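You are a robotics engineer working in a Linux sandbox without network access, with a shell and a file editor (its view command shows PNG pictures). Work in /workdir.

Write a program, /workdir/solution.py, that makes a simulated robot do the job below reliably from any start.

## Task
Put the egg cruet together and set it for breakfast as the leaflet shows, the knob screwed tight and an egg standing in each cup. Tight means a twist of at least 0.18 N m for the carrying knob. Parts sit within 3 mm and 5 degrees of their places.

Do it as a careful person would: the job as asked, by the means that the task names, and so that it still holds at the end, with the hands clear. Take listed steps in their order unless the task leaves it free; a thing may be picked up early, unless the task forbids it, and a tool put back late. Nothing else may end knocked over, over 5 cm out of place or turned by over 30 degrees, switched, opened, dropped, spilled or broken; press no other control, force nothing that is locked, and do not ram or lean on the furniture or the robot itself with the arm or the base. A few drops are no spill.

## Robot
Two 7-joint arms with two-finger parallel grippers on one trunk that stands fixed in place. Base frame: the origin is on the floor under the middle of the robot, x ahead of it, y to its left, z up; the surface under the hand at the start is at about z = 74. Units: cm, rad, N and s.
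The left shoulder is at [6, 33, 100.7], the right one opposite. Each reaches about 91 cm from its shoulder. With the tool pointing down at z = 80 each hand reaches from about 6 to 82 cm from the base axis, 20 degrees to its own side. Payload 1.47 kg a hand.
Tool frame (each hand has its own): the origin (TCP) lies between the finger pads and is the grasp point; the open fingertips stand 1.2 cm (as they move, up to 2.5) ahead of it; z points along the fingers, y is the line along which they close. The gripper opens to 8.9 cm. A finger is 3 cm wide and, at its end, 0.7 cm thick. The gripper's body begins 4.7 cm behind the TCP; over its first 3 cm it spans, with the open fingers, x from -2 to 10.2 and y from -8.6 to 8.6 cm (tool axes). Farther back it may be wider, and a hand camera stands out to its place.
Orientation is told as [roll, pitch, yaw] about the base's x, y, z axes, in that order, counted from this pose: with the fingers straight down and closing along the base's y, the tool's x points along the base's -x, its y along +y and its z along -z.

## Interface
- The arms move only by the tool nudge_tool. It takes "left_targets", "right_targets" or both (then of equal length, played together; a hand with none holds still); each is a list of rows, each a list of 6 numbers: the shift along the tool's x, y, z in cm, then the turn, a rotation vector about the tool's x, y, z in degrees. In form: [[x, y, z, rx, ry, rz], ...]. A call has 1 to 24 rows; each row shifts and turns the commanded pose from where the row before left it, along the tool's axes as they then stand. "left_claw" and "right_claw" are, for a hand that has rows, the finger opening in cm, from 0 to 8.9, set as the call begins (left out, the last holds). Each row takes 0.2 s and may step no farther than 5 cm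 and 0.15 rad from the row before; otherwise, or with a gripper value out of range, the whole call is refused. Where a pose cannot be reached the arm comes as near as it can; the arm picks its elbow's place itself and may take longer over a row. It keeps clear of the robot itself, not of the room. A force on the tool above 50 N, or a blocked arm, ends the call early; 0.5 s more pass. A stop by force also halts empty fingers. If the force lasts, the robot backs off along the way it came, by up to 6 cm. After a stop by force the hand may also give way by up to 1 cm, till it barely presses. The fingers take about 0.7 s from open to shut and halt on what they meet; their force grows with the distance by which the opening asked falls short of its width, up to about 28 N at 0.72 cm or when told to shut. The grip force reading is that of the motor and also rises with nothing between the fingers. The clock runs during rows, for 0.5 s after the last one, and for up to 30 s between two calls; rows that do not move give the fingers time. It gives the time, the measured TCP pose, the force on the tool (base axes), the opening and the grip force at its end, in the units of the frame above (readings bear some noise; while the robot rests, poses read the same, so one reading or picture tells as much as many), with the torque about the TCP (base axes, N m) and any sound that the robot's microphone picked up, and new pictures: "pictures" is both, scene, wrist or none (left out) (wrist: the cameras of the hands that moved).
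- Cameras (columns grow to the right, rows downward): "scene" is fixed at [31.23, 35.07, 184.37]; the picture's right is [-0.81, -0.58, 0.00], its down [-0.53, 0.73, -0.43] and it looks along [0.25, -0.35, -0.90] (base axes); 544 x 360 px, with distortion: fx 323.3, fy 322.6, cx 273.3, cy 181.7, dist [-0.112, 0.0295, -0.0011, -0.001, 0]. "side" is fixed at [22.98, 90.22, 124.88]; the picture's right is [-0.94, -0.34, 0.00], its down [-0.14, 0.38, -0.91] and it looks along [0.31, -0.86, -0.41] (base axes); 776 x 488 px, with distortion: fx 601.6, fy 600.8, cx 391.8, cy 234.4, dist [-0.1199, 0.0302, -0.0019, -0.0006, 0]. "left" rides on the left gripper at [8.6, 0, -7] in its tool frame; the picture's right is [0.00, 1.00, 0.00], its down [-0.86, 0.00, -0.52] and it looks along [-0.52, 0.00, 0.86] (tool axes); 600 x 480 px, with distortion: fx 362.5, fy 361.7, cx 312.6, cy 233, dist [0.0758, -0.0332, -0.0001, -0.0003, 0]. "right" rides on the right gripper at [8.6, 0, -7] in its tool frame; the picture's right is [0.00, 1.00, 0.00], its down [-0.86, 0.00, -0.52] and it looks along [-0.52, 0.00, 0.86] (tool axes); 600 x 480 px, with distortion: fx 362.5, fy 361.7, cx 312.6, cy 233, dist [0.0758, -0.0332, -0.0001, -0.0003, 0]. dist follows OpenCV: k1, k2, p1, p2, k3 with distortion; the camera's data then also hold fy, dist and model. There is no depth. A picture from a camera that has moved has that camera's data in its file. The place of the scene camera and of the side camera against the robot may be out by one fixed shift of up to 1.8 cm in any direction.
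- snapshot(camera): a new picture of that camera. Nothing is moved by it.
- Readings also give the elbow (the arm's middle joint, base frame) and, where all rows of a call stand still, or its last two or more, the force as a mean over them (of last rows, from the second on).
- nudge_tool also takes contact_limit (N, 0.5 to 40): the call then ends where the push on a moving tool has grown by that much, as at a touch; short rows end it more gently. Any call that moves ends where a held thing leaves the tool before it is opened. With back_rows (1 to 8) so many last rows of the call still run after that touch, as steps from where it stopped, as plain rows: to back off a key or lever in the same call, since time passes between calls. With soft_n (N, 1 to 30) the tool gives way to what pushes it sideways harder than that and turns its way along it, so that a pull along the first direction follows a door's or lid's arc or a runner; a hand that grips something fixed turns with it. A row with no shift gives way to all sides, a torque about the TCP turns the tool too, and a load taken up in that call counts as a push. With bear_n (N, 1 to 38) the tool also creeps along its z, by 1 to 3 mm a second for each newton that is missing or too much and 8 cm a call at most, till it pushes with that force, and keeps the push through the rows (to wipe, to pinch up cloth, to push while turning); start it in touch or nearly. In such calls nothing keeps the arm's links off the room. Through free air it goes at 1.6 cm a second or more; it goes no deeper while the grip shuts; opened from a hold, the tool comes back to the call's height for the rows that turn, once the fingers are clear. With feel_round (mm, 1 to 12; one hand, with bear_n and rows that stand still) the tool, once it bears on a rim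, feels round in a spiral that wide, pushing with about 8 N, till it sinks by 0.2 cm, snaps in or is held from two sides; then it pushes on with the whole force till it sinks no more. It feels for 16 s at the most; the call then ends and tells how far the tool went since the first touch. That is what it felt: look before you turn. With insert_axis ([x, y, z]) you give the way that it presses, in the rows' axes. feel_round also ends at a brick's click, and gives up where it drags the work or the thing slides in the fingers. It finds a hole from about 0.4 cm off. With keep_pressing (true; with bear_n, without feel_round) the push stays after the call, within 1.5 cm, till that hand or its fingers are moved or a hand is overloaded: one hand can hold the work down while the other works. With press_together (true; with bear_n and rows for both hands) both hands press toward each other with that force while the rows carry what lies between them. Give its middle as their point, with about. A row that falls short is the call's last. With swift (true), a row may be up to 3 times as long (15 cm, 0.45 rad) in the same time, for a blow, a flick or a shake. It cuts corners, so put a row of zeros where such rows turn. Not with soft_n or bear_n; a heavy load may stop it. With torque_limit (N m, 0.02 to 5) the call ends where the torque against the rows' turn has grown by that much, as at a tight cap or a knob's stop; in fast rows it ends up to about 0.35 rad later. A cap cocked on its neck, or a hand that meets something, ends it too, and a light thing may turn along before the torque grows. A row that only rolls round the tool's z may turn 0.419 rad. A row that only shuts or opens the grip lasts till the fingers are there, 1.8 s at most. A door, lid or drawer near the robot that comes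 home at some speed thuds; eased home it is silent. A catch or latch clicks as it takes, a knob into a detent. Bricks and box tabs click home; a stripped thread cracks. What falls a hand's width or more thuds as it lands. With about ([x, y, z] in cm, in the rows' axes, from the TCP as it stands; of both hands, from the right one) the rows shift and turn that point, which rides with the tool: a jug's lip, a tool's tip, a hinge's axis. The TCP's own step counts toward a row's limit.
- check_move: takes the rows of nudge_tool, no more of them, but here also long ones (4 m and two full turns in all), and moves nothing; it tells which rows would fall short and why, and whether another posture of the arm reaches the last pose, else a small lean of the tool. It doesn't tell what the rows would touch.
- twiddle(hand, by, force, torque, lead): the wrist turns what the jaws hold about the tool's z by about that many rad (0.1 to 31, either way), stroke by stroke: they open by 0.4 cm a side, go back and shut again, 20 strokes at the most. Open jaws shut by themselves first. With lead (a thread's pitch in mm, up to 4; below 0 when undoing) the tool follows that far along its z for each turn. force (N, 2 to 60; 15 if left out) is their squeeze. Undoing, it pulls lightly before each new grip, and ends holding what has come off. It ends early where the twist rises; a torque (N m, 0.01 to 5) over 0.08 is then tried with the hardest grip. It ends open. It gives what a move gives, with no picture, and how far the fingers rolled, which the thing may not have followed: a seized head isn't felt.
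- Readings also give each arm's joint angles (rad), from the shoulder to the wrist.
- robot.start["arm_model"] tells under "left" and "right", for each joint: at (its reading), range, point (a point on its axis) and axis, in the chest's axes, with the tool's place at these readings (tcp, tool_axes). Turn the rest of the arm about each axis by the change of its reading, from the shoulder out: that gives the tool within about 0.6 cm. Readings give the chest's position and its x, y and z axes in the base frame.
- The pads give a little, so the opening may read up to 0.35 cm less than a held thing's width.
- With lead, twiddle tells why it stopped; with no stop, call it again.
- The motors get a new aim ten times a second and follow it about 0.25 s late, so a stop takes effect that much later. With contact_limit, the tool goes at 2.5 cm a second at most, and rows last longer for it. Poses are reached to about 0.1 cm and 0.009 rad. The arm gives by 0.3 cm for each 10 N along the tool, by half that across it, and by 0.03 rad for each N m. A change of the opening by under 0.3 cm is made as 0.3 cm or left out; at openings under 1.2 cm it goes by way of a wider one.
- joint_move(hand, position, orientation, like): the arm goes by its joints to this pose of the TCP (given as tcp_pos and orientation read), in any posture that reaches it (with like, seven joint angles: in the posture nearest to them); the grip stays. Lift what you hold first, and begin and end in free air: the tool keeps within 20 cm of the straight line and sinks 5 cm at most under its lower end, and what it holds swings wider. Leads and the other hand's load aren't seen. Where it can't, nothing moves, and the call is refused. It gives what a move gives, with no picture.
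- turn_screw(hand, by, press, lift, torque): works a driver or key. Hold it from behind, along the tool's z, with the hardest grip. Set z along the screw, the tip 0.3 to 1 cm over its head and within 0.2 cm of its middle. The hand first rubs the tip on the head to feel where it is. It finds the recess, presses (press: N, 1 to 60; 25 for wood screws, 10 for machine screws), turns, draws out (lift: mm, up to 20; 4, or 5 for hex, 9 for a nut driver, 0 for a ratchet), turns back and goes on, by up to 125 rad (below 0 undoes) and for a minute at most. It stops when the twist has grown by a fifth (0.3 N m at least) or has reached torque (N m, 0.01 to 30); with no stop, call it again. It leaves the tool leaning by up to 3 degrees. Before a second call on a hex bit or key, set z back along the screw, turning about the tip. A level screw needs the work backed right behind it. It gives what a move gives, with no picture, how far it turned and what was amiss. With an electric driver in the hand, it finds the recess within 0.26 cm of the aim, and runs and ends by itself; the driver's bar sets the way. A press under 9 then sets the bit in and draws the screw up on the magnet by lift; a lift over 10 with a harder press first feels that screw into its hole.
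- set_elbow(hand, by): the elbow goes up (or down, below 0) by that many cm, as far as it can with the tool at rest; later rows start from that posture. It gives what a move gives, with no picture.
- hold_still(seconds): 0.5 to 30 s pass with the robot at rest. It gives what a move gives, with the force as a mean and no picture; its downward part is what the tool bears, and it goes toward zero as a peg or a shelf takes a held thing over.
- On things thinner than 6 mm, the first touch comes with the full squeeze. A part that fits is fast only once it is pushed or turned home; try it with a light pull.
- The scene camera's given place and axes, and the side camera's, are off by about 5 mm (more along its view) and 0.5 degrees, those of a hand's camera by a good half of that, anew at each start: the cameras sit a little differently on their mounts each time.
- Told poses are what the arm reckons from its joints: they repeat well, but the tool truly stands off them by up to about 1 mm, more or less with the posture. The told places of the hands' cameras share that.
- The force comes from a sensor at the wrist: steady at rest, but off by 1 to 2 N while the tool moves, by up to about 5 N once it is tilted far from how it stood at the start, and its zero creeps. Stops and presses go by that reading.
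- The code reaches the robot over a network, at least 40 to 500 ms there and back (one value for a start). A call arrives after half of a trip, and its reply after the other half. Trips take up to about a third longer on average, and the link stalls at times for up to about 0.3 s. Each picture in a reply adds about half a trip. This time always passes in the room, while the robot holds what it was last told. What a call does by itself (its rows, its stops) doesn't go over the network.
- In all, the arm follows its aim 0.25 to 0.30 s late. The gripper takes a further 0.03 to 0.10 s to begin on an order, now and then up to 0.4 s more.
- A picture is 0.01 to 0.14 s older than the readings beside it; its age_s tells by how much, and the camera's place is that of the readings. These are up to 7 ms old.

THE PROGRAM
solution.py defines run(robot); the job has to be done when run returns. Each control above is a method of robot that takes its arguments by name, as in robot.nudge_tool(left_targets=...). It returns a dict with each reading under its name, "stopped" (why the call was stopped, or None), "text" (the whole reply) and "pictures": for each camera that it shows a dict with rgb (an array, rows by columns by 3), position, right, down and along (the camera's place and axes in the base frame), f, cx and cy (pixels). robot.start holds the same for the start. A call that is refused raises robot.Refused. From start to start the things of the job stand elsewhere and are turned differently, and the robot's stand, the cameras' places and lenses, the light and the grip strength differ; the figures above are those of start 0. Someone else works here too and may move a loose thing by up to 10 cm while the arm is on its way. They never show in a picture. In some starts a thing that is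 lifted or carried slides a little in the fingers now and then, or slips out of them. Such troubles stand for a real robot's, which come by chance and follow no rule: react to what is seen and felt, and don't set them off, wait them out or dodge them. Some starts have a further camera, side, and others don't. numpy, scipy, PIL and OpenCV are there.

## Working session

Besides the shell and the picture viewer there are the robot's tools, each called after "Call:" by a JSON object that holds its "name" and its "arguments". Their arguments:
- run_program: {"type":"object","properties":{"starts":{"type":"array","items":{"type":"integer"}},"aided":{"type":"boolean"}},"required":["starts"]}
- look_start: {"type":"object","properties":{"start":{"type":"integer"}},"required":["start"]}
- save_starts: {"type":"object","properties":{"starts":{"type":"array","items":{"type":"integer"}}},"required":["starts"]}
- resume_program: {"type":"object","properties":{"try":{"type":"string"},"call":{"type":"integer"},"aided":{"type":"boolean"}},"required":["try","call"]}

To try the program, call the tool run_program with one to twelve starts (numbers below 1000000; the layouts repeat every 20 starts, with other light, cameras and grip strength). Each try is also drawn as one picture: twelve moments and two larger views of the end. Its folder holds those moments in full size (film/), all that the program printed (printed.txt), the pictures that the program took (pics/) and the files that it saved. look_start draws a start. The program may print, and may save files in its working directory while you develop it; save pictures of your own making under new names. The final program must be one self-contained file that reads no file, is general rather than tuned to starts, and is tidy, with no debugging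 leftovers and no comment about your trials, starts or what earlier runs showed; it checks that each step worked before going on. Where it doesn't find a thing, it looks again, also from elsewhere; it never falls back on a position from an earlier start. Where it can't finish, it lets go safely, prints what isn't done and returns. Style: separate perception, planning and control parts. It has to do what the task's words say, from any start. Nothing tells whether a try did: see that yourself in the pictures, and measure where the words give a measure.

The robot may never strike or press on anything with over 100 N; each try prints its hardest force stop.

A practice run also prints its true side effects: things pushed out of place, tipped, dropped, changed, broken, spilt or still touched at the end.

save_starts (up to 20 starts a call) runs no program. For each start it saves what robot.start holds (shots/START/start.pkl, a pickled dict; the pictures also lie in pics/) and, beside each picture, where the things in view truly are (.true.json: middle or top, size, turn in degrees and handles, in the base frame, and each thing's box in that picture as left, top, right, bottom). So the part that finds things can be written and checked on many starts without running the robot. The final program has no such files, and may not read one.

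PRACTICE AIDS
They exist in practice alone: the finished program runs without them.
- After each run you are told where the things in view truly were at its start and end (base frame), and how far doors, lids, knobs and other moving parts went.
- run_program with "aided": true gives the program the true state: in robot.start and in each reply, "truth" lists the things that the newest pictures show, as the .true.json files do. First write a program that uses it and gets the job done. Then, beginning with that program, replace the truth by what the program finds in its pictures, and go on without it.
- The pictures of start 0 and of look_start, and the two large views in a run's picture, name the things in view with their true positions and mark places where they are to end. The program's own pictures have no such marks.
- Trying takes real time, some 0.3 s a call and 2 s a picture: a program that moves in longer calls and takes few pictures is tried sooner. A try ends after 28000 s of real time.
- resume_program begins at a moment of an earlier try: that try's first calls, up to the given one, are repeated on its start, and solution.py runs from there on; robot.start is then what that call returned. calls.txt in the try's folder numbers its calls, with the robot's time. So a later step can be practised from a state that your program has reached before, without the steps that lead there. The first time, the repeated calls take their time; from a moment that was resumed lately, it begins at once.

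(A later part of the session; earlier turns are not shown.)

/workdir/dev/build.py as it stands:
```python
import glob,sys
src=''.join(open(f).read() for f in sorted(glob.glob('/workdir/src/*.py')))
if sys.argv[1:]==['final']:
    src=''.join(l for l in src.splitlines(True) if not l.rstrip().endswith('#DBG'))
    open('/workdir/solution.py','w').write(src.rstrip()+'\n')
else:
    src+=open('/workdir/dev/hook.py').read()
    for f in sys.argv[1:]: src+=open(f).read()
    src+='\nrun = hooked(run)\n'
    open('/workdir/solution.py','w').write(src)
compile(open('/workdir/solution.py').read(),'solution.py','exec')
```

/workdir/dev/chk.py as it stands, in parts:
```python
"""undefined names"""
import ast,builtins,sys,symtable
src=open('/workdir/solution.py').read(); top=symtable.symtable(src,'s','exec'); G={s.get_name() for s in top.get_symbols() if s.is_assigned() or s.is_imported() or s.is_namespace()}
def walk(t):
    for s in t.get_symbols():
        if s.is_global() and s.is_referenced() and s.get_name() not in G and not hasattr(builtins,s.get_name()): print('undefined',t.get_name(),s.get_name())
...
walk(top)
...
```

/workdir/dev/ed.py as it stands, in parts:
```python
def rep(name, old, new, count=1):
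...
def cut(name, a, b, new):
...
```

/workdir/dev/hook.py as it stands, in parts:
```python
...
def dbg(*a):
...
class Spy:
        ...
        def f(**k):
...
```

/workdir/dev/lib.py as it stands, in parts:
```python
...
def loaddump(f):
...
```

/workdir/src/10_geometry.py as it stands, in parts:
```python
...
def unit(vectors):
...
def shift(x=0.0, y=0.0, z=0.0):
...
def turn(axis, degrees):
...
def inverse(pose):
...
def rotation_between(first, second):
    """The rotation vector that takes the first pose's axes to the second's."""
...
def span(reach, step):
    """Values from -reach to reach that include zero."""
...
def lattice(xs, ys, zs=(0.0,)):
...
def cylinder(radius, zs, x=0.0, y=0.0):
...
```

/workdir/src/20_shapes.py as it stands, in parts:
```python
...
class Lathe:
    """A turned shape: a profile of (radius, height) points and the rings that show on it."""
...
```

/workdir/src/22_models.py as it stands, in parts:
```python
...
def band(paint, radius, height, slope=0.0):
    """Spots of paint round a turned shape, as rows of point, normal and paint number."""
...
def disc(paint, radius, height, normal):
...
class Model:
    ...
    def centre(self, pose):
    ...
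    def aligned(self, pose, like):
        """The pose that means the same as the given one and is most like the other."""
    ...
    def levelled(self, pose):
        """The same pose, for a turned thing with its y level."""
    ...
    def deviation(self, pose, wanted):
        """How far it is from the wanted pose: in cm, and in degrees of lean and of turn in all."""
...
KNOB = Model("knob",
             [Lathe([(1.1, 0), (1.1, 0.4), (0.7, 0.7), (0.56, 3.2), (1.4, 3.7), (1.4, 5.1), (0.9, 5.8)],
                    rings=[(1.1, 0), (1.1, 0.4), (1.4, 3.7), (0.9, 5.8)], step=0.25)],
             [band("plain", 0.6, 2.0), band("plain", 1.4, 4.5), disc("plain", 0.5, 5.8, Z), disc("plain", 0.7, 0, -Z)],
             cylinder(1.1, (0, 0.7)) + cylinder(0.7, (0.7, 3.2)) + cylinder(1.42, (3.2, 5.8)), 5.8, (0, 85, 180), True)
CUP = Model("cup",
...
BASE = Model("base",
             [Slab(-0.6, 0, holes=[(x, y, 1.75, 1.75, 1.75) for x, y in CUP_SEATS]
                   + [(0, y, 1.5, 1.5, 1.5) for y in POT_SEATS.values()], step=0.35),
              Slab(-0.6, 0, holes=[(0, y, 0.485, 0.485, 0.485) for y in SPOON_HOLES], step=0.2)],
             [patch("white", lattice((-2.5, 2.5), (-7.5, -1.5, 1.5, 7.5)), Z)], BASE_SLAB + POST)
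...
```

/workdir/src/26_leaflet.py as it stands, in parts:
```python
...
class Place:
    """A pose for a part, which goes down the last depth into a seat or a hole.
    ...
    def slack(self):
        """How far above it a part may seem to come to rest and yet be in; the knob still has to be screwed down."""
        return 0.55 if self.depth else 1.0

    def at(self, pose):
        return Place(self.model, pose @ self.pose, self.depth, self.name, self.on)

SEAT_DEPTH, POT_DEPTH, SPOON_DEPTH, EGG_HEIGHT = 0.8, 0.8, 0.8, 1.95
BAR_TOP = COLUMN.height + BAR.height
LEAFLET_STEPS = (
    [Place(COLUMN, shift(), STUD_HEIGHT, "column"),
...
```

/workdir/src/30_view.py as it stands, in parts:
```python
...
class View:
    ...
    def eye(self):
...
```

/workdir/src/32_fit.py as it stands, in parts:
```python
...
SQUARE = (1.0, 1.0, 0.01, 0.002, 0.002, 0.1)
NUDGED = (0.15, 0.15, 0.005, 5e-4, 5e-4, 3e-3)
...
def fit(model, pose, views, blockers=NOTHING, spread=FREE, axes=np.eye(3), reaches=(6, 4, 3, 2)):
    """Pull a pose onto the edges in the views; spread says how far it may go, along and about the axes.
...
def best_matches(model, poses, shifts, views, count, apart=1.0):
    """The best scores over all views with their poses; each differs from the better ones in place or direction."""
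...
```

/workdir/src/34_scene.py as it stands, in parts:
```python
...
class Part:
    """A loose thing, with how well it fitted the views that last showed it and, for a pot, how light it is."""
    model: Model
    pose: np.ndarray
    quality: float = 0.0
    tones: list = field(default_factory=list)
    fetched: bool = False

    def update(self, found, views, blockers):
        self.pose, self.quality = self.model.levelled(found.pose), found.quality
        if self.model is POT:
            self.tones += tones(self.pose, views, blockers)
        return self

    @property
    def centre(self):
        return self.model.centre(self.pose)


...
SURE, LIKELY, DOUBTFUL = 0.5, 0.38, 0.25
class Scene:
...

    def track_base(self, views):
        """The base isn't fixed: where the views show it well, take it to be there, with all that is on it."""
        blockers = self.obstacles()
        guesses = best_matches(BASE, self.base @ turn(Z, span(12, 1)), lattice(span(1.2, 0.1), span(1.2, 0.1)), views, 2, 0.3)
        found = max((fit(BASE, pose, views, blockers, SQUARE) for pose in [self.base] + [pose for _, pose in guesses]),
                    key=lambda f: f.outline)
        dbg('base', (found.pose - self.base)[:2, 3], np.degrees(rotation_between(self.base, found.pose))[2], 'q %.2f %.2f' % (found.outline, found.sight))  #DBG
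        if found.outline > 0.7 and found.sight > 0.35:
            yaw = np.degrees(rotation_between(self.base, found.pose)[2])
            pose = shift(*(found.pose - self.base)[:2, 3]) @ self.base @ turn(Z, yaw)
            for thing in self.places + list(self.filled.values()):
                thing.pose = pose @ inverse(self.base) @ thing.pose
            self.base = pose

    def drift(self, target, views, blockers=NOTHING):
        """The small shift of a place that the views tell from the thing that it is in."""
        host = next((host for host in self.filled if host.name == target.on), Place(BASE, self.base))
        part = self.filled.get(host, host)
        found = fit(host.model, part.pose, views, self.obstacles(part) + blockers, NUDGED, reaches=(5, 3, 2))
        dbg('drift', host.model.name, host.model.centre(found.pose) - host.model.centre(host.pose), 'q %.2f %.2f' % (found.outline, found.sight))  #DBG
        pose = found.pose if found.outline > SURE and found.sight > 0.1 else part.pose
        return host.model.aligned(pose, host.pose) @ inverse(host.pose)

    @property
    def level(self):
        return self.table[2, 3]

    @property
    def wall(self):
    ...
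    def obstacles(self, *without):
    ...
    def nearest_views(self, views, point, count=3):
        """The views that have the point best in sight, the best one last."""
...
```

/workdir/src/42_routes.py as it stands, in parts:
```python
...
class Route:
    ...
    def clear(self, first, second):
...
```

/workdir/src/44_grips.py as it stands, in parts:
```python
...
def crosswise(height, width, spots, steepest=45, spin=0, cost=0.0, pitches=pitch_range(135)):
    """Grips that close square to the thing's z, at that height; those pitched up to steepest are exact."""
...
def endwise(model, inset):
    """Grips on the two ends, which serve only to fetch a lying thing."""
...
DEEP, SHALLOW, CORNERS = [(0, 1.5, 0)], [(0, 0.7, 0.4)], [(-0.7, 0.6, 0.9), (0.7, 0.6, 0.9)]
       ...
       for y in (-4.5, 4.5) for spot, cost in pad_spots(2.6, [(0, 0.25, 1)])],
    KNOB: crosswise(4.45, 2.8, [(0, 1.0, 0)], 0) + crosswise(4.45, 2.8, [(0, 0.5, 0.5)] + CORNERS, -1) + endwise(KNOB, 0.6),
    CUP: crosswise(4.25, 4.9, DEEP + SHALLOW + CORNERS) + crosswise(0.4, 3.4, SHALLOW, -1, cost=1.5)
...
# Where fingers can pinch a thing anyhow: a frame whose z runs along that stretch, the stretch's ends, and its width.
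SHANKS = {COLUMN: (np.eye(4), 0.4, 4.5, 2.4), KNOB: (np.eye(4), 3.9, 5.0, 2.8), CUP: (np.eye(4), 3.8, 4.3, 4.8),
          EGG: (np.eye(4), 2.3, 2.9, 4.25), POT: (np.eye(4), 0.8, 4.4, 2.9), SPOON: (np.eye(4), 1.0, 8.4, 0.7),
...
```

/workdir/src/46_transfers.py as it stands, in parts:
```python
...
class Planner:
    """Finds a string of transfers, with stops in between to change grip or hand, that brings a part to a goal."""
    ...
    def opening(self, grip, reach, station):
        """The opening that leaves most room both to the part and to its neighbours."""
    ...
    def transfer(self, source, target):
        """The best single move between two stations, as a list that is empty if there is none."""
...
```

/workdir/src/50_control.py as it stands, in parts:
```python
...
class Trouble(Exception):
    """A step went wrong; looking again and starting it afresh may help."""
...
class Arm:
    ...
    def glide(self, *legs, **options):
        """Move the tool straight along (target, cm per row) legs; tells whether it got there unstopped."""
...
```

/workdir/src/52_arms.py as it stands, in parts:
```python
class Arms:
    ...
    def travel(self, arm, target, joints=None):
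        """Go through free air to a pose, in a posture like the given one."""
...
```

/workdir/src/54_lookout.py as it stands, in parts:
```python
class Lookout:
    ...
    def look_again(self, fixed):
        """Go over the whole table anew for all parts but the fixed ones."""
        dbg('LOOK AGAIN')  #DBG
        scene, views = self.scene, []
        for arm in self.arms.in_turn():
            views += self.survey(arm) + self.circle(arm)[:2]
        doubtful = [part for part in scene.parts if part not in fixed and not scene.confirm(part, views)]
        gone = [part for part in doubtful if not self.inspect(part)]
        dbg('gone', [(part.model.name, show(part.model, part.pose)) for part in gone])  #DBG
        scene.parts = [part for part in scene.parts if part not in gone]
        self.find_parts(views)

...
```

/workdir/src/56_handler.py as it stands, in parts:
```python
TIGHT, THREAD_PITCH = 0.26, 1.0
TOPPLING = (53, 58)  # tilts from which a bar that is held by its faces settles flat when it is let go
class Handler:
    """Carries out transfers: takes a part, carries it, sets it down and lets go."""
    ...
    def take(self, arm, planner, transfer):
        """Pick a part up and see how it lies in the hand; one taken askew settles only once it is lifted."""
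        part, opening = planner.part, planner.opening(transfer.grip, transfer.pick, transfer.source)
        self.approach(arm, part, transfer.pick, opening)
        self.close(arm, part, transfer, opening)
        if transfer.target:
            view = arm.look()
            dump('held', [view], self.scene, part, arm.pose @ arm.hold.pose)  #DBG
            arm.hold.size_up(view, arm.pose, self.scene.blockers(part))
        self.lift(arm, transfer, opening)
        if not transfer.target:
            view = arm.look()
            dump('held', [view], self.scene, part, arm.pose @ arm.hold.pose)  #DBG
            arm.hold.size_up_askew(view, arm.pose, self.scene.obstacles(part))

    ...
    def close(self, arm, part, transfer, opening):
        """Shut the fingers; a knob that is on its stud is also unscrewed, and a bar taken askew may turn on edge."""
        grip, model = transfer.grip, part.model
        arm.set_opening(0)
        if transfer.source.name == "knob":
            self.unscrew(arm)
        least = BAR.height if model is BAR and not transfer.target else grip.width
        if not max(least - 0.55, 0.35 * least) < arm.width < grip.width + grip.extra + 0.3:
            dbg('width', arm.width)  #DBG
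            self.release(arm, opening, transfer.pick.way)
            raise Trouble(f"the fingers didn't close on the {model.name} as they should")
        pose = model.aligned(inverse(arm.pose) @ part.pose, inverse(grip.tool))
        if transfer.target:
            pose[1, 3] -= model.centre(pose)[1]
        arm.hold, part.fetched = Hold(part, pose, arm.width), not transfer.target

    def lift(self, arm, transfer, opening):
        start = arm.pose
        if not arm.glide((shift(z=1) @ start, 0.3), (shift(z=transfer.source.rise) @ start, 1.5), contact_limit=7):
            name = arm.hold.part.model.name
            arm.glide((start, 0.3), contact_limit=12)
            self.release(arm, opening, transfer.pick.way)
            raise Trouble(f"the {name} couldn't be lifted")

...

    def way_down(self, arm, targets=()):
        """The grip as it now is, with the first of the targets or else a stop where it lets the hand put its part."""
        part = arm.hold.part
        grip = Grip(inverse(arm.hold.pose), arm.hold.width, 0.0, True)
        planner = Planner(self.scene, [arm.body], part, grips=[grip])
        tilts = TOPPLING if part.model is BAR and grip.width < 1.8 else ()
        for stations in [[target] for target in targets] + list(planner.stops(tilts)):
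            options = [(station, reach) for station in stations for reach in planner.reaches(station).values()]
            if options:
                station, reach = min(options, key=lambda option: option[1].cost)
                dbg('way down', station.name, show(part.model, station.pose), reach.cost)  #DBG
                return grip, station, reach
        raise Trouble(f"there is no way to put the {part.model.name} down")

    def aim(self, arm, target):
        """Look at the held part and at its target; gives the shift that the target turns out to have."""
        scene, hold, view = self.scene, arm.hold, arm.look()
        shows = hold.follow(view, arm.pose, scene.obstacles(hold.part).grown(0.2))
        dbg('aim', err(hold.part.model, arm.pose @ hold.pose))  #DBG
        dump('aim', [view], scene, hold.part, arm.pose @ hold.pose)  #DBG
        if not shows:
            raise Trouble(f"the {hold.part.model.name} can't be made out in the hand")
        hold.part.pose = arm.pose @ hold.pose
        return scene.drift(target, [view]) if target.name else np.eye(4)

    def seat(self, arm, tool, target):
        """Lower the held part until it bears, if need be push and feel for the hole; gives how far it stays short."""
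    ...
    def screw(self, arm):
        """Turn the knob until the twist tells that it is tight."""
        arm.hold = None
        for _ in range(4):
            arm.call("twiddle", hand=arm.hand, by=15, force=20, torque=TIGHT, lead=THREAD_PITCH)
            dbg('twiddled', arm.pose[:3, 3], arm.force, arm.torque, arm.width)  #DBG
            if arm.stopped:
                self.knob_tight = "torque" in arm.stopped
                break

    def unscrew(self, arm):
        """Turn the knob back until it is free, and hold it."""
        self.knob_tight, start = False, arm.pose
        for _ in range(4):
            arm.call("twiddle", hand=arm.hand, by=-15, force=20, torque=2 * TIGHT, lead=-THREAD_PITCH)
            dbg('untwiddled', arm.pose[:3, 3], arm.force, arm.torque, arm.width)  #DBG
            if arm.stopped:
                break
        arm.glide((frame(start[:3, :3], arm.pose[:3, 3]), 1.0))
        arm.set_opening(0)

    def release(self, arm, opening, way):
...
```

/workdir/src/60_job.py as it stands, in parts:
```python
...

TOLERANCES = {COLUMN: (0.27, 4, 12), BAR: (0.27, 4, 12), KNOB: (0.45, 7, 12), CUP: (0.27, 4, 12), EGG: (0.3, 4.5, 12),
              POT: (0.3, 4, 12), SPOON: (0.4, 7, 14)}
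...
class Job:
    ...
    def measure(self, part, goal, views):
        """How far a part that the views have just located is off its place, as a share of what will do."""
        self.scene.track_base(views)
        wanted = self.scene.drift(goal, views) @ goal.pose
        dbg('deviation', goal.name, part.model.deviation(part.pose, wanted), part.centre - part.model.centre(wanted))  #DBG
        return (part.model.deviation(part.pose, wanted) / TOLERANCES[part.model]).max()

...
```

```bash
cd /workdir/dev; cp -r ../src ../bak/src_c7a; cat ed.py; cat > e40.py <<'EOF'
from ed import *
rep('22', '''[Lathe([(1.1, 0), (1.1, 0.4), (0.7, 0.7), (0.56, 3.2), (1.4, 3.7), (1.4, 5.1), (0.9, 5.8)],
                    rings=[(1.1, 0), (1.1, 0.4), (1.4, 3.7), (0.9, 5.8)], step=0.25)],
             [band("plain", 0.6, 2.0), band("plain", 1.4, 4.5), disc("plain", 0.5, 5.8, Z), disc("plain", 0.7, 0, -Z)],
             cylinder(1.1, (0, 0.7)) + cylinder(0.7, (0.7, 3.2)) + cylinder(1.42, (3.2, 5.8)), 5.8, (0, 85, 180), True)''',
'''[Lathe([(1.1, 0), (1.1, 0.37), (0.69, 0.82), (0.59, 3.1), (1.43, 3.6), (1.43, 5.0), (0.9, 5.6)],
                    rings=[(1.1, 0), (1.1, 0.37), (1.43, 3.6), (0.9, 5.6)], step=0.25)],
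             [band("plain", 0.6, 2.0), band("plain", 1.4, 4.3), disc("plain", 0.5, 5.6, Z), disc("plain", 0.7, 0, -Z)],
             cylinder(1.1, (0, 0.7)) + cylinder(0.7, (0.7, 3.1)) + cylinder(1.43, (3.1, 5.6)), 5.6, (0, 85, 180), True)''')
rep('44', '''    KNOB: crosswise(4.45, 2.8, [(0, 1.0, 0)], 0) + crosswise(4.45, 2.8, [(0, 0.5, 0.5)] + CORNERS, -1) + endwise(KNOB, 0.6),''',
'''    KNOB: crosswise(4.35, 2.8, [(0, 1.0, 0)], 0) + crosswise(4.3, 2.8, [(0, 0.5, 0.5)] + CORNERS, -1)
    + endwise(KNOB, 0.6),''')
rep('44','KNOB: (np.eye(4), 3.9, 5.0, 2.8)','KNOB: (np.eye(4), 3.8, 4.8, 2.8)')
rep('26','''        """How far above it a part may seem to come to rest and yet be in; the knob still has to be screwed down."""
        return 0.55 if self.depth else 1.0''','''        """How far above it a part may seem to come to rest and yet be in; the knob still has to be screwed down."""
        if not self.depth:
            return 1.0
        return (THREAD_LENGTH + self.depth) / 2 if self.model is KNOB else 0.55''')
rep('26','''SEAT_DEPTH, POT_DEPTH, SPOON_DEPTH, EGG_HEIGHT = 0.8, 0.8, 0.8, 1.95
''','''SEAT_DEPTH, POT_DEPTH, SPOON_DEPTH, EGG_HEIGHT = 0.8, 0.8, 0.8, 1.95
THREAD_LENGTH, THREAD_PITCH = 0.6, 0.1
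''')
rep('56','TIGHT, THREAD_PITCH = 0.26, 1.0','TIGHT = 0.26')
rep('56','lead=THREAD_PITCH','lead=10 * THREAD_PITCH')
rep('56','lead=-THREAD_PITCH','lead=-10 * THREAD_PITCH')
rep('56','''        self.lift(arm, transfer, opening)
        if not transfer.target:''','''        if not self.lift(arm, transfer.source.rise):
            self.release(arm, opening, transfer.pick.way)
            raise Trouble(f"the {part.model.name} couldn't be lifted")
        if not transfer.target:''')
cut('56','    def lift(self','    def way_down','''    def lift(self, arm, rise):
        """Raise the held part, or go back if it is fast; tells whether it came."""
        start = arm.pose
        came = arm.glide((shift(z=1) @ start, 0.3), (shift(z=rise) @ start, 1.5), contact_limit=7)
        if not came:
            arm.glide((start, 0.3), contact_limit=12)
        return came

    def withdraw(self, arm, rise, idle_force):
        """Take a part back off its place, unless a light pull shows that it has caught there; tells whether it came."""
        start = arm.pose
        arm.glide((shift(z=0.5) @ start, 0.2))
        dbg('pulled', arm.force - idle_force)  #DBG
        if arm.force[2] > idle_force[2] - 5 and self.lift(arm, rise - 0.5):
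            return True
        arm.glide((start, 0.2))
        return False

    def deliver(self, arm, grip, target, reach):
        """Set the held part down at the target; where either has moved too far for that, find a new way or a stop.

        A part that again stops a little short may just sit lower in the fingers than it seems, and is let go there.
        """
        hold, model, failures = arm.hold, arm.hold.part.model, 0
        for _ in range(6):
            planned = model.aligned(target.pose, reach.tool @ inverse(grip.tool))
            self.arms.travel(arm, shift(z=target.rise) @ planned @ inverse(hold.pose), reach.joints)
            wanted, idle_force = model.aligned(self.aim(arm, target), planned), arm.force
            if (model.deviation(hold.pose, inverse(grip.tool)) > (0.3, 5, 5)).any() \\
                    or model.deviation(wanted, planned)[0] > 1.5:
                grip, target, reach = self.way_down(arm, [target])
                continue
            short = self.seat(arm, wanted @ inverse(hold.pose), target)
            if short < (1.3 if failures and model is not KNOB else target.slack) \\
                    or not self.withdraw(arm, max(target.rise - short, 2), idle_force):
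                if model is KNOB and target.name:
                    self.screw(arm)
                hold.part.pose = model.levelled(wanted)
                planner = Planner(self.scene, [arm.body], hold.part)
                self.release(arm, min(planner.opening(grip, reach, target), grip.width + 1.2), reach.way)
                return
            failures += 1
            if failures == 3:
                break
        self.scene.snags.append(reach.tool)
        raise Trouble(f"the {model.name} doesn't go into its place")

''')
rep('56','''        """Look at the held part and at its target; gives the shift that the target turns out to have."""''','''        """Look at the held part and at its target; gives the pose that the target turns out to have."""''')
rep('56','''        return scene.drift(target, [view]) if target.name else np.eye(4)''','''        return scene.pinpoint(target, [view]) if target.name else target.pose''')
rep('56','''            self.unscrew(arm)
''','''            self.unscrew(arm)
            part.pose = shift(z=THREAD_LENGTH) @ part.pose
''')
cut('34','    def track_base','    @property\n    def level','''    def track_base(self, views):
        """The base isn't fixed: where the views show it well, take it to be there, with all that is on it."""
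        blockers = self.obstacles()
        for turns, shifts in ((span(12, 1), span(1.2, 0.1)), (span(32, 4), span(12, 0.3))):
            guesses = best_matches(BASE, self.base @ turn(Z, turns), lattice(shifts, shifts), views, 2, 0.3)
            fits = [fit(BASE, pose, views, blockers, SQUARE) for pose in [self.base] + [pose for _, pose in guesses]]
            found = max(fits, key=lambda f: f.outline)
            dbg('base', (found.pose - self.base)[:2, 3], np.degrees(rotation_between(self.base, found.pose))[2], 'q %.2f %.2f' % (found.outline, found.sight))  #DBG
            if found.outline > SURE or fits[0].sight < 0.35:
                break
        if found.outline > 0.7 and found.sight > 0.35:
            yaw = np.degrees(rotation_between(self.base, found.pose)[2])
            pose = shift(*(found.pose - self.base)[:2, 3]) @ self.base @ turn(Z, yaw)
            for thing in self.places + list(self.filled.values()):
                thing.pose = pose @ inverse(self.base) @ thing.pose
            self.base = pose

    def pinpoint(self, target, views):
        """The exact pose of a leaflet's place, which the views tell from the thing that it is in."""
        self.track_base(views)
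        host = next((host for host in self.filled if host.name == target.on), Place(BASE, self.base))
        part = self.filled.get(host, host)
        found = fit(host.model, part.pose, views, self.obstacles(part), NUDGED, reaches=(5, 3, 2))
        dbg('drift', host.model.name, host.model.centre(found.pose) - host.model.centre(host.pose), 'q %.2f %.2f' % (found.outline, found.sight))  #DBG
        pose = found.pose if found.outline > SURE and found.sight > 0.1 else part.pose
        return host.model.aligned(pose, host.pose) @ inverse(host.pose) @ target.pose

''')
rep('60','''        self.scene.track_base(views)
        wanted = self.scene.drift(goal, views) @ goal.pose
''','''        wanted = self.scene.pinpoint(goal, views)
''')
rep('60','KNOB: (0.45, 7, 12)','KNOB: (0.3, 5, 12)')
rep('54','''        doubtful = [part for part in scene.parts if part not in fixed''','''        scene.track_base(scene.nearest_views(views, scene.base[:3, 3], 4))
        doubtful = [part for part in scene.parts if part not in fixed''')
EOF
python e40.py; grep -n "drift" ../src/*.py | grep -v DBG; sed -n 72,92p ../src/22_models.py; cat hook.py
```

```text
def rep(name, old, new, count=1):
    import glob
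    p=glob.glob(f'/workdir/src/{name}*.py')[0]; s=open(p).read()
    assert old in s, (name, old[:60])
    open(p,'w').write(s.replace(old,new) if count==0 else s.replace(old,new,count))
def cut(name, a, b, new):
    import glob
    p=glob.glob(f'/workdir/src/{name}*.py')[0]; s=open(p).read()
    i=s.index(a); j=s.index(b,i) if b else len(s)
    open(p,'w').write(s[:i]+new+s[j:])
../src/32_fit.py:17:def trace(model, pose, view, blockers, reach, drift=(0, 0)):
../src/32_fit.py:28:    offsets, sureness = view.find_edges(pixels + drift, normals, reach)

    def levelled(self, pose):
        """The same pose, for a turned thing with its y level."""
        heading = np.degrees(np.arctan2(pose[1, 2], pose[0, 2]))
        return shift(*pose[:3, 3]) @ turn(Z, heading) @ turn(Y, angle(pose[:3, 2], Z)) if self.turned else pose

    def deviation(self, pose, wanted):
        """How far it is from the wanted pose: in cm, and in degrees of lean and of turn in all."""
        pose = self.aligned(pose, wanted)
        return np.array([np.linalg.norm(self.centre(pose) - self.centre(wanted)), angle(pose[:3, 2], wanted[:3, 2]),
                         np.degrees(np.linalg.norm(rotation_between(pose, wanted)))])

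    def resting(self, tilts, step=15):
        """Poses on the plane z = 0 with the middle over the origin, at every heading that makes a difference."""
        poses = np.concatenate([
            turn(Z, np.arange(0, 1 if self.turned and tilt % 180 == 0 else 360, step))
            @ turn(Y, tilt) @ shift(z=-self.height / 2) for tilt in tilts])
        return shift(z=-self.lowest(poses)) @ poses


POT = Model("pot",
# ---- development hook (never in the final file) ----
import os, pickle, time, sys
np.set_printoptions(suppress=True, linewidth=200, precision=2)
_LOG = None; _TRUTH = []; _CLOCK = [0]; _N = [0]; _PICS = [0]
def dbg(*a):
    s = ' '.join('%.2f' % x if isinstance(x, (float, np.floating)) else str(x) for x in a)
    if _LOG: print('[%d %.0f %.0f]' % (_N[0], _CLOCK[0], time.process_time()), s, file=_LOG, flush=True)
    elif VERBOSE: print(s)
VERBOSE = True
def show(model, pose):
    return '%s t%.0f h%.0f' % (model.centre(pose).round(2), angle(pose[:3, 2], Z), np.degrees(np.arctan2(pose[1, 2], pose[0, 2])))
_NAMES = {'column': 'wooden column', 'cup': 'egg cup', 'egg': 'boiled egg', 'spoon': 'egg spoon'}
def err(model, pose):
    c = [t for t in _TRUTH if t['name'].endswith(model.name)]
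    if not c: return ''
    t = min(c, key=lambda t: np.linalg.norm(t['centre'] - model.centre(pose)))
    return 'ERR %s truth tilt %s' % ((model.centre(pose) - t['centre']).round(2), t['tilt'])
_D = [0]
def dump(name, views, scene, part=None, pose=None, base=None):
    if not _LOG: return
    sol = lambda s: (s.poses, s.halves, s.roundings)
    out = [dict(pic=v._pic, pose=v.pose, told=v.told, hand=sol(v.hand)) for v in views]
    pickle.dump(dict(views=out, base=scene.base, table=scene.table, trays=scene.trays, furn=sol(scene.furniture), parts=[(p.model.name, p.pose) for p in scene.parts if p is not part],
                     part=part and (part.model.name, part.pose), pose=pose, basefit=base, truth=list(_TRUTH)), open('d%03d_%s.pkl' % (_N[0], name), 'wb'))
def desc(t):
    if not t.put: return '%s:%.1f(t%.0f>0)@t999 fetch'%('L' if t.body.side>0 else 'R',t.pick.cost,angle(t.pick.tool[:3,2],-Z))
    return '%s:%.1f+%.1f+%.1f(t%.0f>%.0f)%s'%('L' if t.body.side>0 else 'R',t.grip.cost,t.pick.cost,t.put.cost,angle(t.pick.tool[:3,2],-Z),angle(t.put.tool[:3,2],-Z),'' if t.target.name else '@t%.0f'%angle(t.target.pose[:3,2],Z))
_view_init = View.__init__
def _vi(self, picture, *a, **k):
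    _view_init(self, picture, *a, **k); self._pic = picture
View.__init__ = _vi
class Spy:
    def __init__(s, robot): s.r = robot; s.start = robot.start; s.Refused = robot.Refused; s.last = robot.start
    def __getattr__(s, name):
        def f(**k):
            _N[0] += 1
            try: r = getattr(s.r, name)(**k)
            except s.Refused as e: dbg('REFUSED', name, e, np.round(k.get('position', 0), 1), np.round(k.get('like', 0), 2), 'from', np.round(s.last.get(k.get('hand', 'left') + '_joint angles'), 2)); raise
            _CLOCK[0] = r.get('clock', _CLOCK[0]); s.last = r
            if r.get('truth') is not None and r.get('pictures'): _TRUTH[:] = r['truth']
            extra = [l for l in r.get('text', '').split('\n') if l and not l.startswith(('clock', 'left_', 'right_', 'chest', 'truth', 'left joints', 'right joints'))]
            if r.get('stopped') or any('sound' in e or 'hear' in e for e in extra) or name == 'twiddle' or k.get('feel_round'): dbg('   >>', name, str(r.get('stopped')).split('; the comm')[0].replace('the force on the tool changed by as much as was asked', 'touch'), '|', ' | '.join(e for e in extra if not e.startswith('stopped'))[:200])
            return r
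        return f
def hooked(main):
    def run(robot):
        global _LOG
        _LOG = open('log.txt', 'w')
        try:
            import re; from json import load as _l; from glob import glob as _g
            s = int(re.search(r'start(\d+)', os.getcwd()).group(1)) % 20
            _TRUTH[:] = [t for f in _g(f'/workdir/shots/{s}/pics/*.true.json') for t in _l(open(f))['things']]
        except Exception as e: dbg('no truth', e)
        try: main(Spy(robot))
        except Exception:
            import traceback; dbg(traceback.format_exc()); print('CRASH', traceback.format_exc()[-300:])
        import resource; dbg("end", "maxrss MB", resource.getrusage(resource.RUSAGE_SELF).ru_maxrss // 1024)
    return run
```

```bash
cd /workdir/dev; cat > t32.py <<'EOF'
exec(open('/workdir/dev/lib.py').read())
import time
L=[]
def dbg(*a): L.append(a)
rng=np.random.default_rng(1); out=[]
fs=sorted(glob.glob('/workdir/runs/021_start4[02]/d*_aim.pkl'))
for g in fs:
    views,sc,part,d=loaddump(g); part.pose=d['pose']; sc.parts.append(part)
    if np.hypot(*(part.centre-sc.base[:3,3])[:2])>11: continue
    true=sc.base.copy(); row=part.model.name
    for mv in (0,1):
        way=shift(*(true[:3,3]+mv*7*unit(rng.normal(size=3)*[1,1,0])))@turn(Z,mv*rng.uniform(-15,15))@shift(*-true[:3,3])
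        keep=[p.pose for p in sc.parts]
        for p in sc.parts[:-1]:
            if np.hypot(*(p.centre-true[:3,3])[:2])<11: p.pose=way@p.pose
        sc.base=way@true; L.clear(); t=time.process_time(); sc.track_base(views)
        row+=' | %.2f %s n%d %.1fs'%(np.linalg.norm((sc.base-true)[:2,3]),L[-1][-1],len(L),time.process_time()-t)
        for p,k in zip(sc.parts,keep): p.pose=k
    print(row)
EOF
timeout 560 python t32.py 2>&1 | tail -42
```

```text
column | 0.02 q 0.96 0.65 n1 0.1s | 0.02 q 0.89 0.69 n2 0.2s
spoon bar | 0.02 q 0.97 0.54 n1 0.1s | 0.02 q 0.97 0.54 n2 0.1s
spoon bar | 0.01 q 0.97 0.55 n1 0.1s | 7.00 q 0.97 0.26 n1 0.0s
knob | 0.03 q 0.92 0.73 n1 0.1s | 7.00 q 0.70 0.84 n2 0.1s
knob | 0.32 q 0.92 0.67 n1 0.1s | 0.32 q 0.80 0.81 n2 0.1s
knob | 0.00 q 0.17 0.63 n2 0.2s | 7.00 q 0.20 0.92 n2 0.1s
cup | 0.00 q 0.80 0.18 n1 0.1s | 7.00 q 0.12 0.68 n2 0.1s
cup | 0.00 q 0.83 0.25 n1 0.1s | 7.00 q 0.47 0.31 n2 0.1s
cup | 0.02 q 0.91 0.50 n1 0.1s | 7.00 q 0.87 0.17 n2 0.1s
cup | 0.00 q 0.77 0.18 n1 0.1s | 7.00 q 0.16 0.37 n1 0.0s
egg | 0.00 q 0.93 0.14 n1 0.1s | 7.00 q 0.13 0.37 n1 0.0s
egg | 0.00 q 0.96 0.06 n1 0.1s | 7.00 q 0.32 0.06 n1 0.0s
egg | 0.00 q 0.88 0.21 n1 0.1s | 7.00 q 0.14 0.46 n2 0.2s
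egg | 0.00 q 0.95 0.17 n1 0.1s | 7.00 q 0.15 0.06 n1 0.0s
pot | 0.00 q 0.79 0.11 n1 0.1s | 7.00 q 0.25 0.17 n2 0.1s
pot | 0.00 q 0.79 0.13 n1 0.1s | 7.00 q 0.15 0.40 n1 0.0s
spoon | 0.00 q 0.00 0.00 n1 0.0s | 7.00 q 0.27 0.09 n1 0.0s
spoon | 0.00 q 0.60 0.08 n1 0.1s | 7.00 q 0.16 0.11 n1 0.0s
spoon | 0.00 q 0.59 0.24 n1 0.1s | 7.00 q 0.18 0.09 n1 0.0s
spoon | 0.00 q 0.00 0.00 n1 0.0s | 7.00 q 0.22 0.21 n1 0.0s
column | 0.03 q 0.96 1.00 n1 0.1s | 0.03 q 0.96 0.98 n2 0.1s
spoon bar | 0.02 q 0.93 0.58 n1 0.1s | 7.00 q 0.95 0.23 n1 0.0s
knob | 0.03 q 0.94 0.76 n1 0.1s | 7.00 q 0.28 0.49 n1 0.0s
knob | 0.46 q 0.93 0.68 n1 0.1s | 0.46 q 0.81 0.73 n2 0.1s
cup | 0.05 q 0.96 0.53 n1 0.1s | 0.05 q 0.96 0.53 n2 0.1s
cup | 0.00 q 0.82 0.29 n1 0.1s | 7.00 q 0.58 0.27 n2 0.1s
cup | 0.02 q 0.95 0.54 n1 0.1s | 7.00 q 0.97 0.19 n2 0.2s
cup | 0.00 q 0.86 0.23 n1 0.1s | 7.00 q 0.23 0.34 n1 0.0s
egg | 0.00 q 0.75 0.29 n1 0.1s | 7.00 q 0.47 0.42 n2 0.1s
egg | 0.00 q 0.82 0.23 n1 0.1s | 7.00 q 0.55 0.42 n2 0.1s
egg | 0.00 q 0.93 0.24 n1 0.1s | 7.00 q 0.17 0.57 n2 0.1s
egg | 0.00 q 0.92 0.19 n1 0.1s | 7.00 q 0.24 0.43 n2 0.1s
pot | 0.04 q 0.86 0.45 n1 0.1s | 7.00 q 0.55 0.80 n2 0.1s
pot | 0.00 q 0.83 0.12 n1 0.1s | 7.00 q 0.18 0.05 n1 0.0s
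spoon | 0.00 q 0.00 0.00 n1 0.0s | 7.00 q 0.21 0.06 n1 0.0s
spoon | 0.00 q 0.54 0.16 n1 0.1s | 7.00 q 0.20 0.25 n1 0.0s
spoon | 0.00 q 0.29 0.22 n1 0.1s | 7.00 q 0.23 0.25 n1 0.0s
spoon | 0.00 q 0.64 0.22 n1 0.1s | 7.00 q 0.24 0.13 n1 0.0s
```

```bash
cd /workdir/dev; python - <<'EOF'
s=open('hook.py').read()
s=s.replace("""        try: main(Spy(robot))""","""        if os.getcwd().endswith('start75'):
            _screw = Handler.screw; _once = []
            def screw(self, arm):
                _screw(self, arm)
                if not _once: _once.append(1); self.knob_tight = False
            Handler.screw = screw
        try: main(Spy(robot))""")
open('hook.py','w').write(s)
EOF
python build.py; python chk.py | tail -8; head -3 ../runs/021_start42/log.txt | cut -c1-200
```

```text
unused _NAMES
unused _D
unused _PICS
unused sys
[25 47 1] calib left 6 [-0.32 -0.1  -0.07] [-0.36  0.01  0.2 ] [58.34 -2.51 75.72] [-0.02 -0.01  0.09]
[59 108 2] calib right 6 [ 0.14  0.01 -0.12] [-0.36 -0.03 -0.13] [58.4  -2.49 75.72] [-0.02 -0.01 -0.15]
[74 136 3] table [60.34 -2.51 74.02] [60.34 -2.44 74.04] 0.73 1.00
```

```bash
cd /workdir/dev; sed -i "s/os.getcwd().endswith('start75')/'start75' in os.getcwd()/" hook.py; python build.py; grep -c "start75" ../solution.py
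```

```text
1
```

Call:
{"name": "run_program", "arguments": {"starts": [75,60,62,69,71,73]}}

```text
start 75: the program ran to its end; ended at 2304 s after 888 calls; force stops 0; side effects: none; picture: runs/022_start75/film.png
truly, at the start (base frame, cm): wooden column middle [40.5, 24.1, 76.4], turned -10.0 degrees; spoon bar middle [72.7, 27.1, 75.4], turned -2.0 degrees; egg cup middle [53.4, 36.2, 77.1], turned -93.0 degrees; boiled egg middle [42.1, -17.2, 76.8], turned 178.0 degrees; egg cup middle [56.6, 29.3, 77.1], turned -104.0 degrees; boiled egg middle [43.8, -26.3, 76.8], turned 61.0 degrees; egg cup middle [64.4, 20.2, 77.1], turned -108.0 degrees; boiled egg middle [77.8, -43.6, 76.2], turned 122.0 degrees; egg cup middle [67.0, 44.1, 76.1], turned -101.0 degrees; boiled egg middle [64.2, -28.4, 77.0], turned -125.0 degrees; egg spoon middle [68.9, -20.5, 80.7], turned -90.0 degrees; egg spoon middle [68.9, -25.0, 80.7], turned -90.0 degrees; egg spoon middle [68.9, -29.5, 80.7], turned -90.0 degrees; egg spoon middle [68.9, -34.0, 80.7], turned -90.0 degrees; salt pot middle [54.2, -37.2, 77.7], turned 23.0 degrees; pepper pot middle [56.9, -19.0, 77.7], turned -110.0 degrees
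truly, at the end (base frame, cm): wooden column middle [58.3, -2.6, 78.1], turned -82.0 degrees; spoon bar middle [58.4, -2.6, 81.1], turned -90.0 degrees; egg cup middle [63.0, -6.1, 77.1], turned 70.0 degrees; boiled egg middle [63.0, -6.1, 79.7], turned 154.0 degrees; egg cup middle [63.1, 1.1, 77.1], turned -82.0 degrees; boiled egg middle [63.2, 1.1, 79.7], turned 68.0 degrees; egg cup middle [53.7, -6.2, 77.1], turned 87.0 degrees; boiled egg middle [53.7, -6.2, 79.7], turned -151.0 degrees; egg cup middle [53.7, 1.1, 77.1], turned 178.0 degrees; boiled egg middle [53.7, 1.1, 79.7], turned 72.0 degrees; egg spoon middle [58.3, -5.9, 80.7], turned -90.0 degrees; egg spoon middle [58.4, 0.8, 80.7], turned -90.0 degrees; egg spoon middle [58.4, -8.3, 80.7], turned -90.0 degrees; egg spoon middle [58.3, 3.1, 80.7], turned 90.0 degrees; salt pot middle [58.4, 6.5, 77.7], turned 118.0 degrees; pepper pot middle [58.4, -11.6, 77.7], turned 139.0 degrees
setback: the knob is not where it was
the cruet is put together and set

start 60: the program ran to its end; ended at 1553 s after 698 calls; force stops 0; side effects: none; picture: runs/022_start60/film.png
truly, at the start (base frame, cm): wooden column middle [42.5, 23.5, 76.4], turned 20.0 degrees; spoon bar middle [76.3, 34.1, 75.4], turned -91.0 degrees; egg cup middle [60.5, 43.8, 77.1], turned 67.0 degrees; boiled egg middle [51.4, -15.0, 76.8], turned 69.0 degrees; egg cup middle [66.2, 29.8, 77.1], turned 142.0 degrees; boiled egg middle [48.1, -34.1, 76.8], turned 81.0 degrees; egg cup middle [67.4, 39.3, 77.1], turned -91.0 degrees; boiled egg middle [65.9, -16.0, 77.9], turned -90.0 degrees; egg cup middle [56.7, 19.5, 77.1], turned 77.0 degrees; boiled egg middle [74.2, -44.5, 76.2], turned 63.0 degrees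; egg spoon middle [74.4, -14.5, 80.7], turned -90.0 degrees; egg spoon middle [74.4, -19.0, 80.7], turned -90.0 degrees; egg spoon middle [74.4, -23.5, 80.7], turned -90.0 degrees; egg spoon middle [74.4, -28.0, 80.7], turned -90.0 degrees; salt pot middle [68.1, -34.3, 77.7], turned -20.0 degrees; pepper pot middle [62.3, -23.5, 77.7], turned 13.0 degrees
truly, at the end (base frame, cm): wooden column middle [63.4, 2.5, 78.1], turned 128.0 degrees; spoon bar middle [63.4, 2.5, 81.1], turned 90.0 degrees; egg cup middle [58.7, 6.1, 77.1], turned 43.0 degrees; boiled egg middle [68.0, 6.1, 79.7], turned 110.0 degrees; egg cup middle [68.0, -1.1, 77.1], turned -46.0 degrees; boiled egg middle [67.9, -1.1, 79.7], turned -105.0 degrees; egg cup middle [58.6, -1.0, 77.1], turned 102.0 degrees; boiled egg middle [58.6, -1.0, 79.7], turned -111.0 degrees; egg cup middle [68.1, 6.1, 77.1], turned 80.0 degrees; boiled egg middle [58.7, 6.2, 79.7], turned -23.0 degrees; egg spoon middle [63.4, 8.5, 80.7], turned -92.0 degrees; egg spoon middle [63.5, -3.4, 80.7], turned -90.0 degrees; egg spoon middle [63.4, 5.8, 80.7], turned -91.0 degrees; egg spoon middle [63.4, -0.6, 80.7], turned -90.0 degrees; salt pot middle [63.4, 11.6, 77.7], turned 50.0 degrees; pepper pot middle [63.4, -6.4, 77.7], turned -110.0 degrees
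the cruet is put together and set

start 62: the program ran to its end; ended at 1306 s after 631 calls; force stops 0; side effects: none; picture: runs/022_start62/film.png
truly, at the start (base frame, cm): wooden column middle [52.2, 20.8, 77.3], turned 111.0 degrees; spoon bar middle [72.4, 32.3, 75.4], turned 131.0 degrees; egg cup middle [52.8, 34.5, 77.1], turned -92.0 degrees; boiled egg middle [42.8, -16.3, 76.8], turned 109.0 degrees; egg cup middle [49.9, 14.9, 77.1], turned 74.0 degrees; boiled egg middle [44.7, -24.4, 76.8], turned 135.0 degrees; egg cup middle [61.3, 31.9, 77.1], turned -92.0 degrees; boiled egg middle [49.0, -41.8, 77.7], turned -99.0 degrees; egg cup middle [60.8, 16.8, 77.1], turned 1.0 degrees; boiled egg middle [56.4, -37.1, 77.7], turned 114.0 degrees; egg spoon middle [68.9, -20.5, 80.7], turned -90.0 degrees; egg spoon middle [68.9, -25.0, 80.7], turned -90.0 degrees; egg spoon middle [68.9, -29.5, 80.7], turned -90.0 degrees; egg spoon middle [68.9, -34.0, 80.7], turned -90.0 degrees; salt pot middle [64.3, -47.4, 75.4], turned -179.0 degrees; pepper pot middle [64.1, -19.3, 77.7], turned -24.0 degrees
truly, at the end (base frame, cm): wooden column middle [58.4, -2.5, 78.1], turned 80.0 degrees; spoon bar middle [58.4, -2.4, 81.1], turned 90.0 degrees; egg cup middle [63.2, 1.1, 77.1], turned -83.0 degrees; boiled egg middle [63.2, -6.1, 79.7], turned 85.0 degrees; egg cup middle [63.2, -6.1, 77.1], turned -41.0 degrees; boiled egg middle [53.8, 1.1, 79.7], turned 132.0 degrees; egg cup middle [53.7, -6.0, 77.1], turned 85.0 degrees; boiled egg middle [53.7, -6.0, 79.7], turned -80.0 degrees; egg cup middle [53.8, 1.1, 77.1], turned 0.0 degrees; boiled egg middle [63.1, 1.1, 79.7], turned 126.0 degrees; egg spoon middle [58.4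, -5.7, 80.7], turned -89.0 degrees; egg spoon middle [58.5, 0.6, 80.7], turned -90.0 degrees; egg spoon middle [58.4, -8.4, 80.7], turned -89.0 degrees; egg spoon middle [58.3, 3.3, 80.7], turned 90.0 degrees; salt pot middle [58.4, 6.5, 77.7], turned -116.0 degrees; pepper pot middle [58.4, -11.6, 77.7], turned -125.0 degrees
the cruet is put together and set

start 69: the program ran to its end; ended at 1941 s after 882 calls; force stops 0; side effects: none; picture: runs/022_start69/film.png
truly, at the start (base frame, cm): wooden column middle [35.3, 35.0, 76.4], turned -22.0 degrees; spoon bar middle [54.3, 18.5, 75.4], turned 165.0 degrees; egg cup middle [54.4, 35.3, 77.1], turned -93.0 degrees; boiled egg middle [44.1, -21.6, 76.8], turned -32.0 degrees; egg cup middle [58.6, 26.5, 77.1], turned 36.0 degrees; boiled egg middle [45.0, -35.9, 76.8], turned 15.0 degrees; egg cup middle [67.3, 22.0, 77.1], turned -45.0 degrees; boiled egg middle [55.4, -24.9, 77.1], turned -56.0 degrees; egg cup middle [72.5, 43.5, 76.0], turned -45.0 degrees; boiled egg middle [64.2, -30.6, 77.7], turned 13.0 degrees; egg spoon middle [68.9, -20.5, 80.7], turned -90.0 degrees; egg spoon middle [68.9, -25.0, 80.7], turned -90.0 degrees; egg spoon middle [68.9, -29.5, 80.7], turned -90.0 degrees; egg spoon middle [68.9, -34.0, 80.7], turned -90.0 degrees; salt pot middle [57.9, -41.2, 77.7], turned -114.0 degrees; pepper pot middle [69.9, -41.3, 77.7], turned -123.0 degrees
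truly, at the end (base frame, cm): wooden column middle [58.3, -2.5, 78.1], turned 72.0 degrees; spoon bar middle [58.4, -2.5, 81.1], turned 90.0 degrees; egg cup middle [63.0, -6.0, 77.1], turned 75.0 degrees; boiled egg middle [63.1, -6.0, 79.7], turned -43.0 degrees; egg cup middle [63.1, 1.1, 77.1], turned 60.0 degrees; boiled egg middle [63.1, 1.2, 79.7], turned 30.0 degrees; egg cup middle [53.6, -6.1, 77.1], turned 143.0 degrees; boiled egg middle [53.7, -6.1, 79.7], turned -35.0 degrees; egg cup middle [53.7, 1.1, 77.1], turned -101.0 degrees; boiled egg middle [53.8, 1.1, 79.7], turned 164.0 degrees; egg spoon middle [58.5, 3.3, 80.7], turned -90.0 degrees; egg spoon middle [58.5, -5.7, 80.7], turned -90.0 degrees; egg spoon middle [58.4, 0.6, 80.7], turned -90.0 degrees; egg spoon middle [58.4, -8.3, 80.7], turned 91.0 degrees; salt pot middle [58.3, 6.6, 77.7], turned -17.0 degrees; pepper pot middle [58.4, -11.6, 77.7], turned 172.0 degrees
setback: the egg slipped out of the fingers
setback: the spoon slipped out of the fingers
the cruet is put together and set

start 71: the program ran to its end; ended at 1778 s after 834 calls; force stops 0; side effects: none; picture: runs/022_start71/film.png
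truly, at the start (base frame, cm): wooden column middle [32.0, 32.5, 76.4], turned -71.0 degrees; spoon bar middle [71.6, 50.5, 75.3], turned 69.0 degrees; egg cup middle [57.0, 40.6, 77.1], turned 64.0 degrees; boiled egg middle [44.4, -24.2, 76.3], turned -73.0 degrees; egg cup middle [52.6, 32.6, 77.1], turned -174.0 degrees; boiled egg middle [44.8, -13.7, 76.8], turned 39.0 degrees; egg cup middle [62.2, 54.1, 76.1], turned 11.0 degrees; boiled egg middle [61.5, -7.7, 77.7], turned 11.0 degrees; egg cup middle [64.8, 35.1, 77.1], turned 151.0 degrees; boiled egg middle [65.7, -29.3, 77.7], turned 2.0 degrees; egg spoon middle [68.9, -10.5, 80.7], turned -90.0 degrees; egg spoon middle [68.9, -15.0, 80.7], turned -90.0 degrees; egg spoon middle [68.9, -19.5, 80.7], turned -90.0 degrees; egg spoon middle [68.9, -24.0, 80.7], turned -90.0 degrees; salt pot middle [76.1, -13.1, 76.7], turned -111.0 degrees; pepper pot middle [75.9, -8.3, 76.6], turned -175.0 degrees
truly, at the end (base frame, cm): wooden column middle [58.4, 7.5, 78.1], turned -159.0 degrees; spoon bar middle [58.4, 7.6, 81.1], turned -90.0 degrees; egg cup middle [57.0, 40.6, 77.1], turned 64.0 degrees; boiled egg middle [44.4, -24.2, 76.3], turned -73.0 degrees; egg cup middle [52.6, 32.6, 77.1], turned -174.0 degrees; boiled egg middle [44.8, -13.7, 76.8], turned 39.0 degrees; egg cup middle [62.2, 54.1, 76.1], turned 11.0 degrees; boiled egg middle [61.5, -7.7, 77.7], turned 11.0 degrees; egg cup middle [64.8, 35.1, 77.1], turned 151.0 degrees; boiled egg middle [65.7, -29.3, 77.7], turned 2.0 degrees; egg spoon middle [68.9, -10.5, 80.7], turned -90.0 degrees; egg spoon middle [68.9, -15.0, 80.7], turned -90.0 degrees; egg spoon middle [68.9, -19.5, 80.7], turned -90.0 degrees; egg spoon middle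 [68.9, -24.0, 80.7], turned -90.0 degrees; salt pot middle [76.1, -13.1, 76.7], turned -111.0 degrees; pepper pot middle [75.9, -8.3, 76.6], turned -175.0 degrees
setback: the knob slipped out of the fingers
setback: there is no knob to be seen
setback: there is no knob to be seen
setback: there is no knob to be seen
setback: there is no knob to be seen
setback: there is no knob to be seen
setback: there is no knob to be seen
setback: there is no knob to be seen
setback: there is no knob to be seen
not done: knob, cup 1, cup 2, cup 3, cup 4, egg 1, egg 2, egg 3, egg 4, salt pot, pepper pot, spoon 1, spoon 2, spoon 3, spoon 4

start 73: the program ran to its end; ended at 1466 s after 624 calls; force stops 0; side effects: none; picture: runs/022_start73/film.png
truly, at the start (base frame, cm): wooden column middle [37.4, 27.9, 76.4], turned -159.0 degrees; spoon bar middle [69.5, 21.8, 75.4], turned -3.0 degrees; egg cup middle [72.5, 34.5, 77.1], turned -25.0 degrees; boiled egg middle [45.2, -32.3, 76.8], turned 122.0 degrees; egg cup middle [52.0, 15.4, 77.1], turned 152.0 degrees; boiled egg middle [52.0, -41.3, 77.7], turned 93.0 degrees; egg cup middle [53.3, 27.8, 77.1], turned 21.0 degrees; boiled egg middle [61.1, -17.8, 77.7], turned -178.0 degrees; egg cup middle [59.9, 13.6, 77.1], turned 105.0 degrees; boiled egg middle [60.4, -30.0, 77.9], turned -90.0 degrees; egg spoon middle [68.9, -20.5, 80.7], turned -90.0 degrees; egg spoon middle [68.9, -25.0, 80.7], turned -90.0 degrees; egg spoon middle [68.9, -29.5, 80.7], turned -90.0 degrees; egg spoon middle [68.9, -34.0, 80.7], turned -90.0 degrees; salt pot middle [59.7, -48.4, 75.4], turned -179.0 degrees; pepper pot middle [55.4, -31.9, 77.7], turned 90.0 degrees
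truly, at the end (base frame, cm): wooden column middle [58.3, -2.5, 78.1], turned -56.0 degrees; spoon bar middle [58.4, -2.5, 81.1], turned -90.0 degrees; egg cup middle [63.1, 1.1, 77.1], turned -5.0 degrees; boiled egg middle [53.8, -6.0, 79.7], turned 113.0 degrees; egg cup middle [63.2, -6.1, 77.1], turned 16.0 degrees; boiled egg middle [63.2, 1.1, 79.7], turned 117.0 degrees; egg cup middle [53.8, 1.0, 77.1], turned 18.0 degrees; boiled egg middle [63.3, -6.2, 79.7], turned 168.0 degrees; egg cup middle [53.8, -6.0, 77.1], turned -48.0 degrees; boiled egg middle [53.8, 1.0, 79.7], turned -145.0 degrees; egg spoon middle [58.4, -5.6, 80.7], turned -90.0 degrees; egg spoon middle [58.4, 0.5, 80.7], turned -90.0 degrees; egg spoon middle [58.4, -8.2, 80.7], turned -90.0 degrees; egg spoon middle [58.4, 3.1, 80.7], turned 90.0 degrees; salt pot middle [58.4, 6.4, 77.7], turned 176.0 degrees; pepper pot middle [58.5, -11.6, 77.7], turned 1.0 degrees
the cruet is put together and set
```

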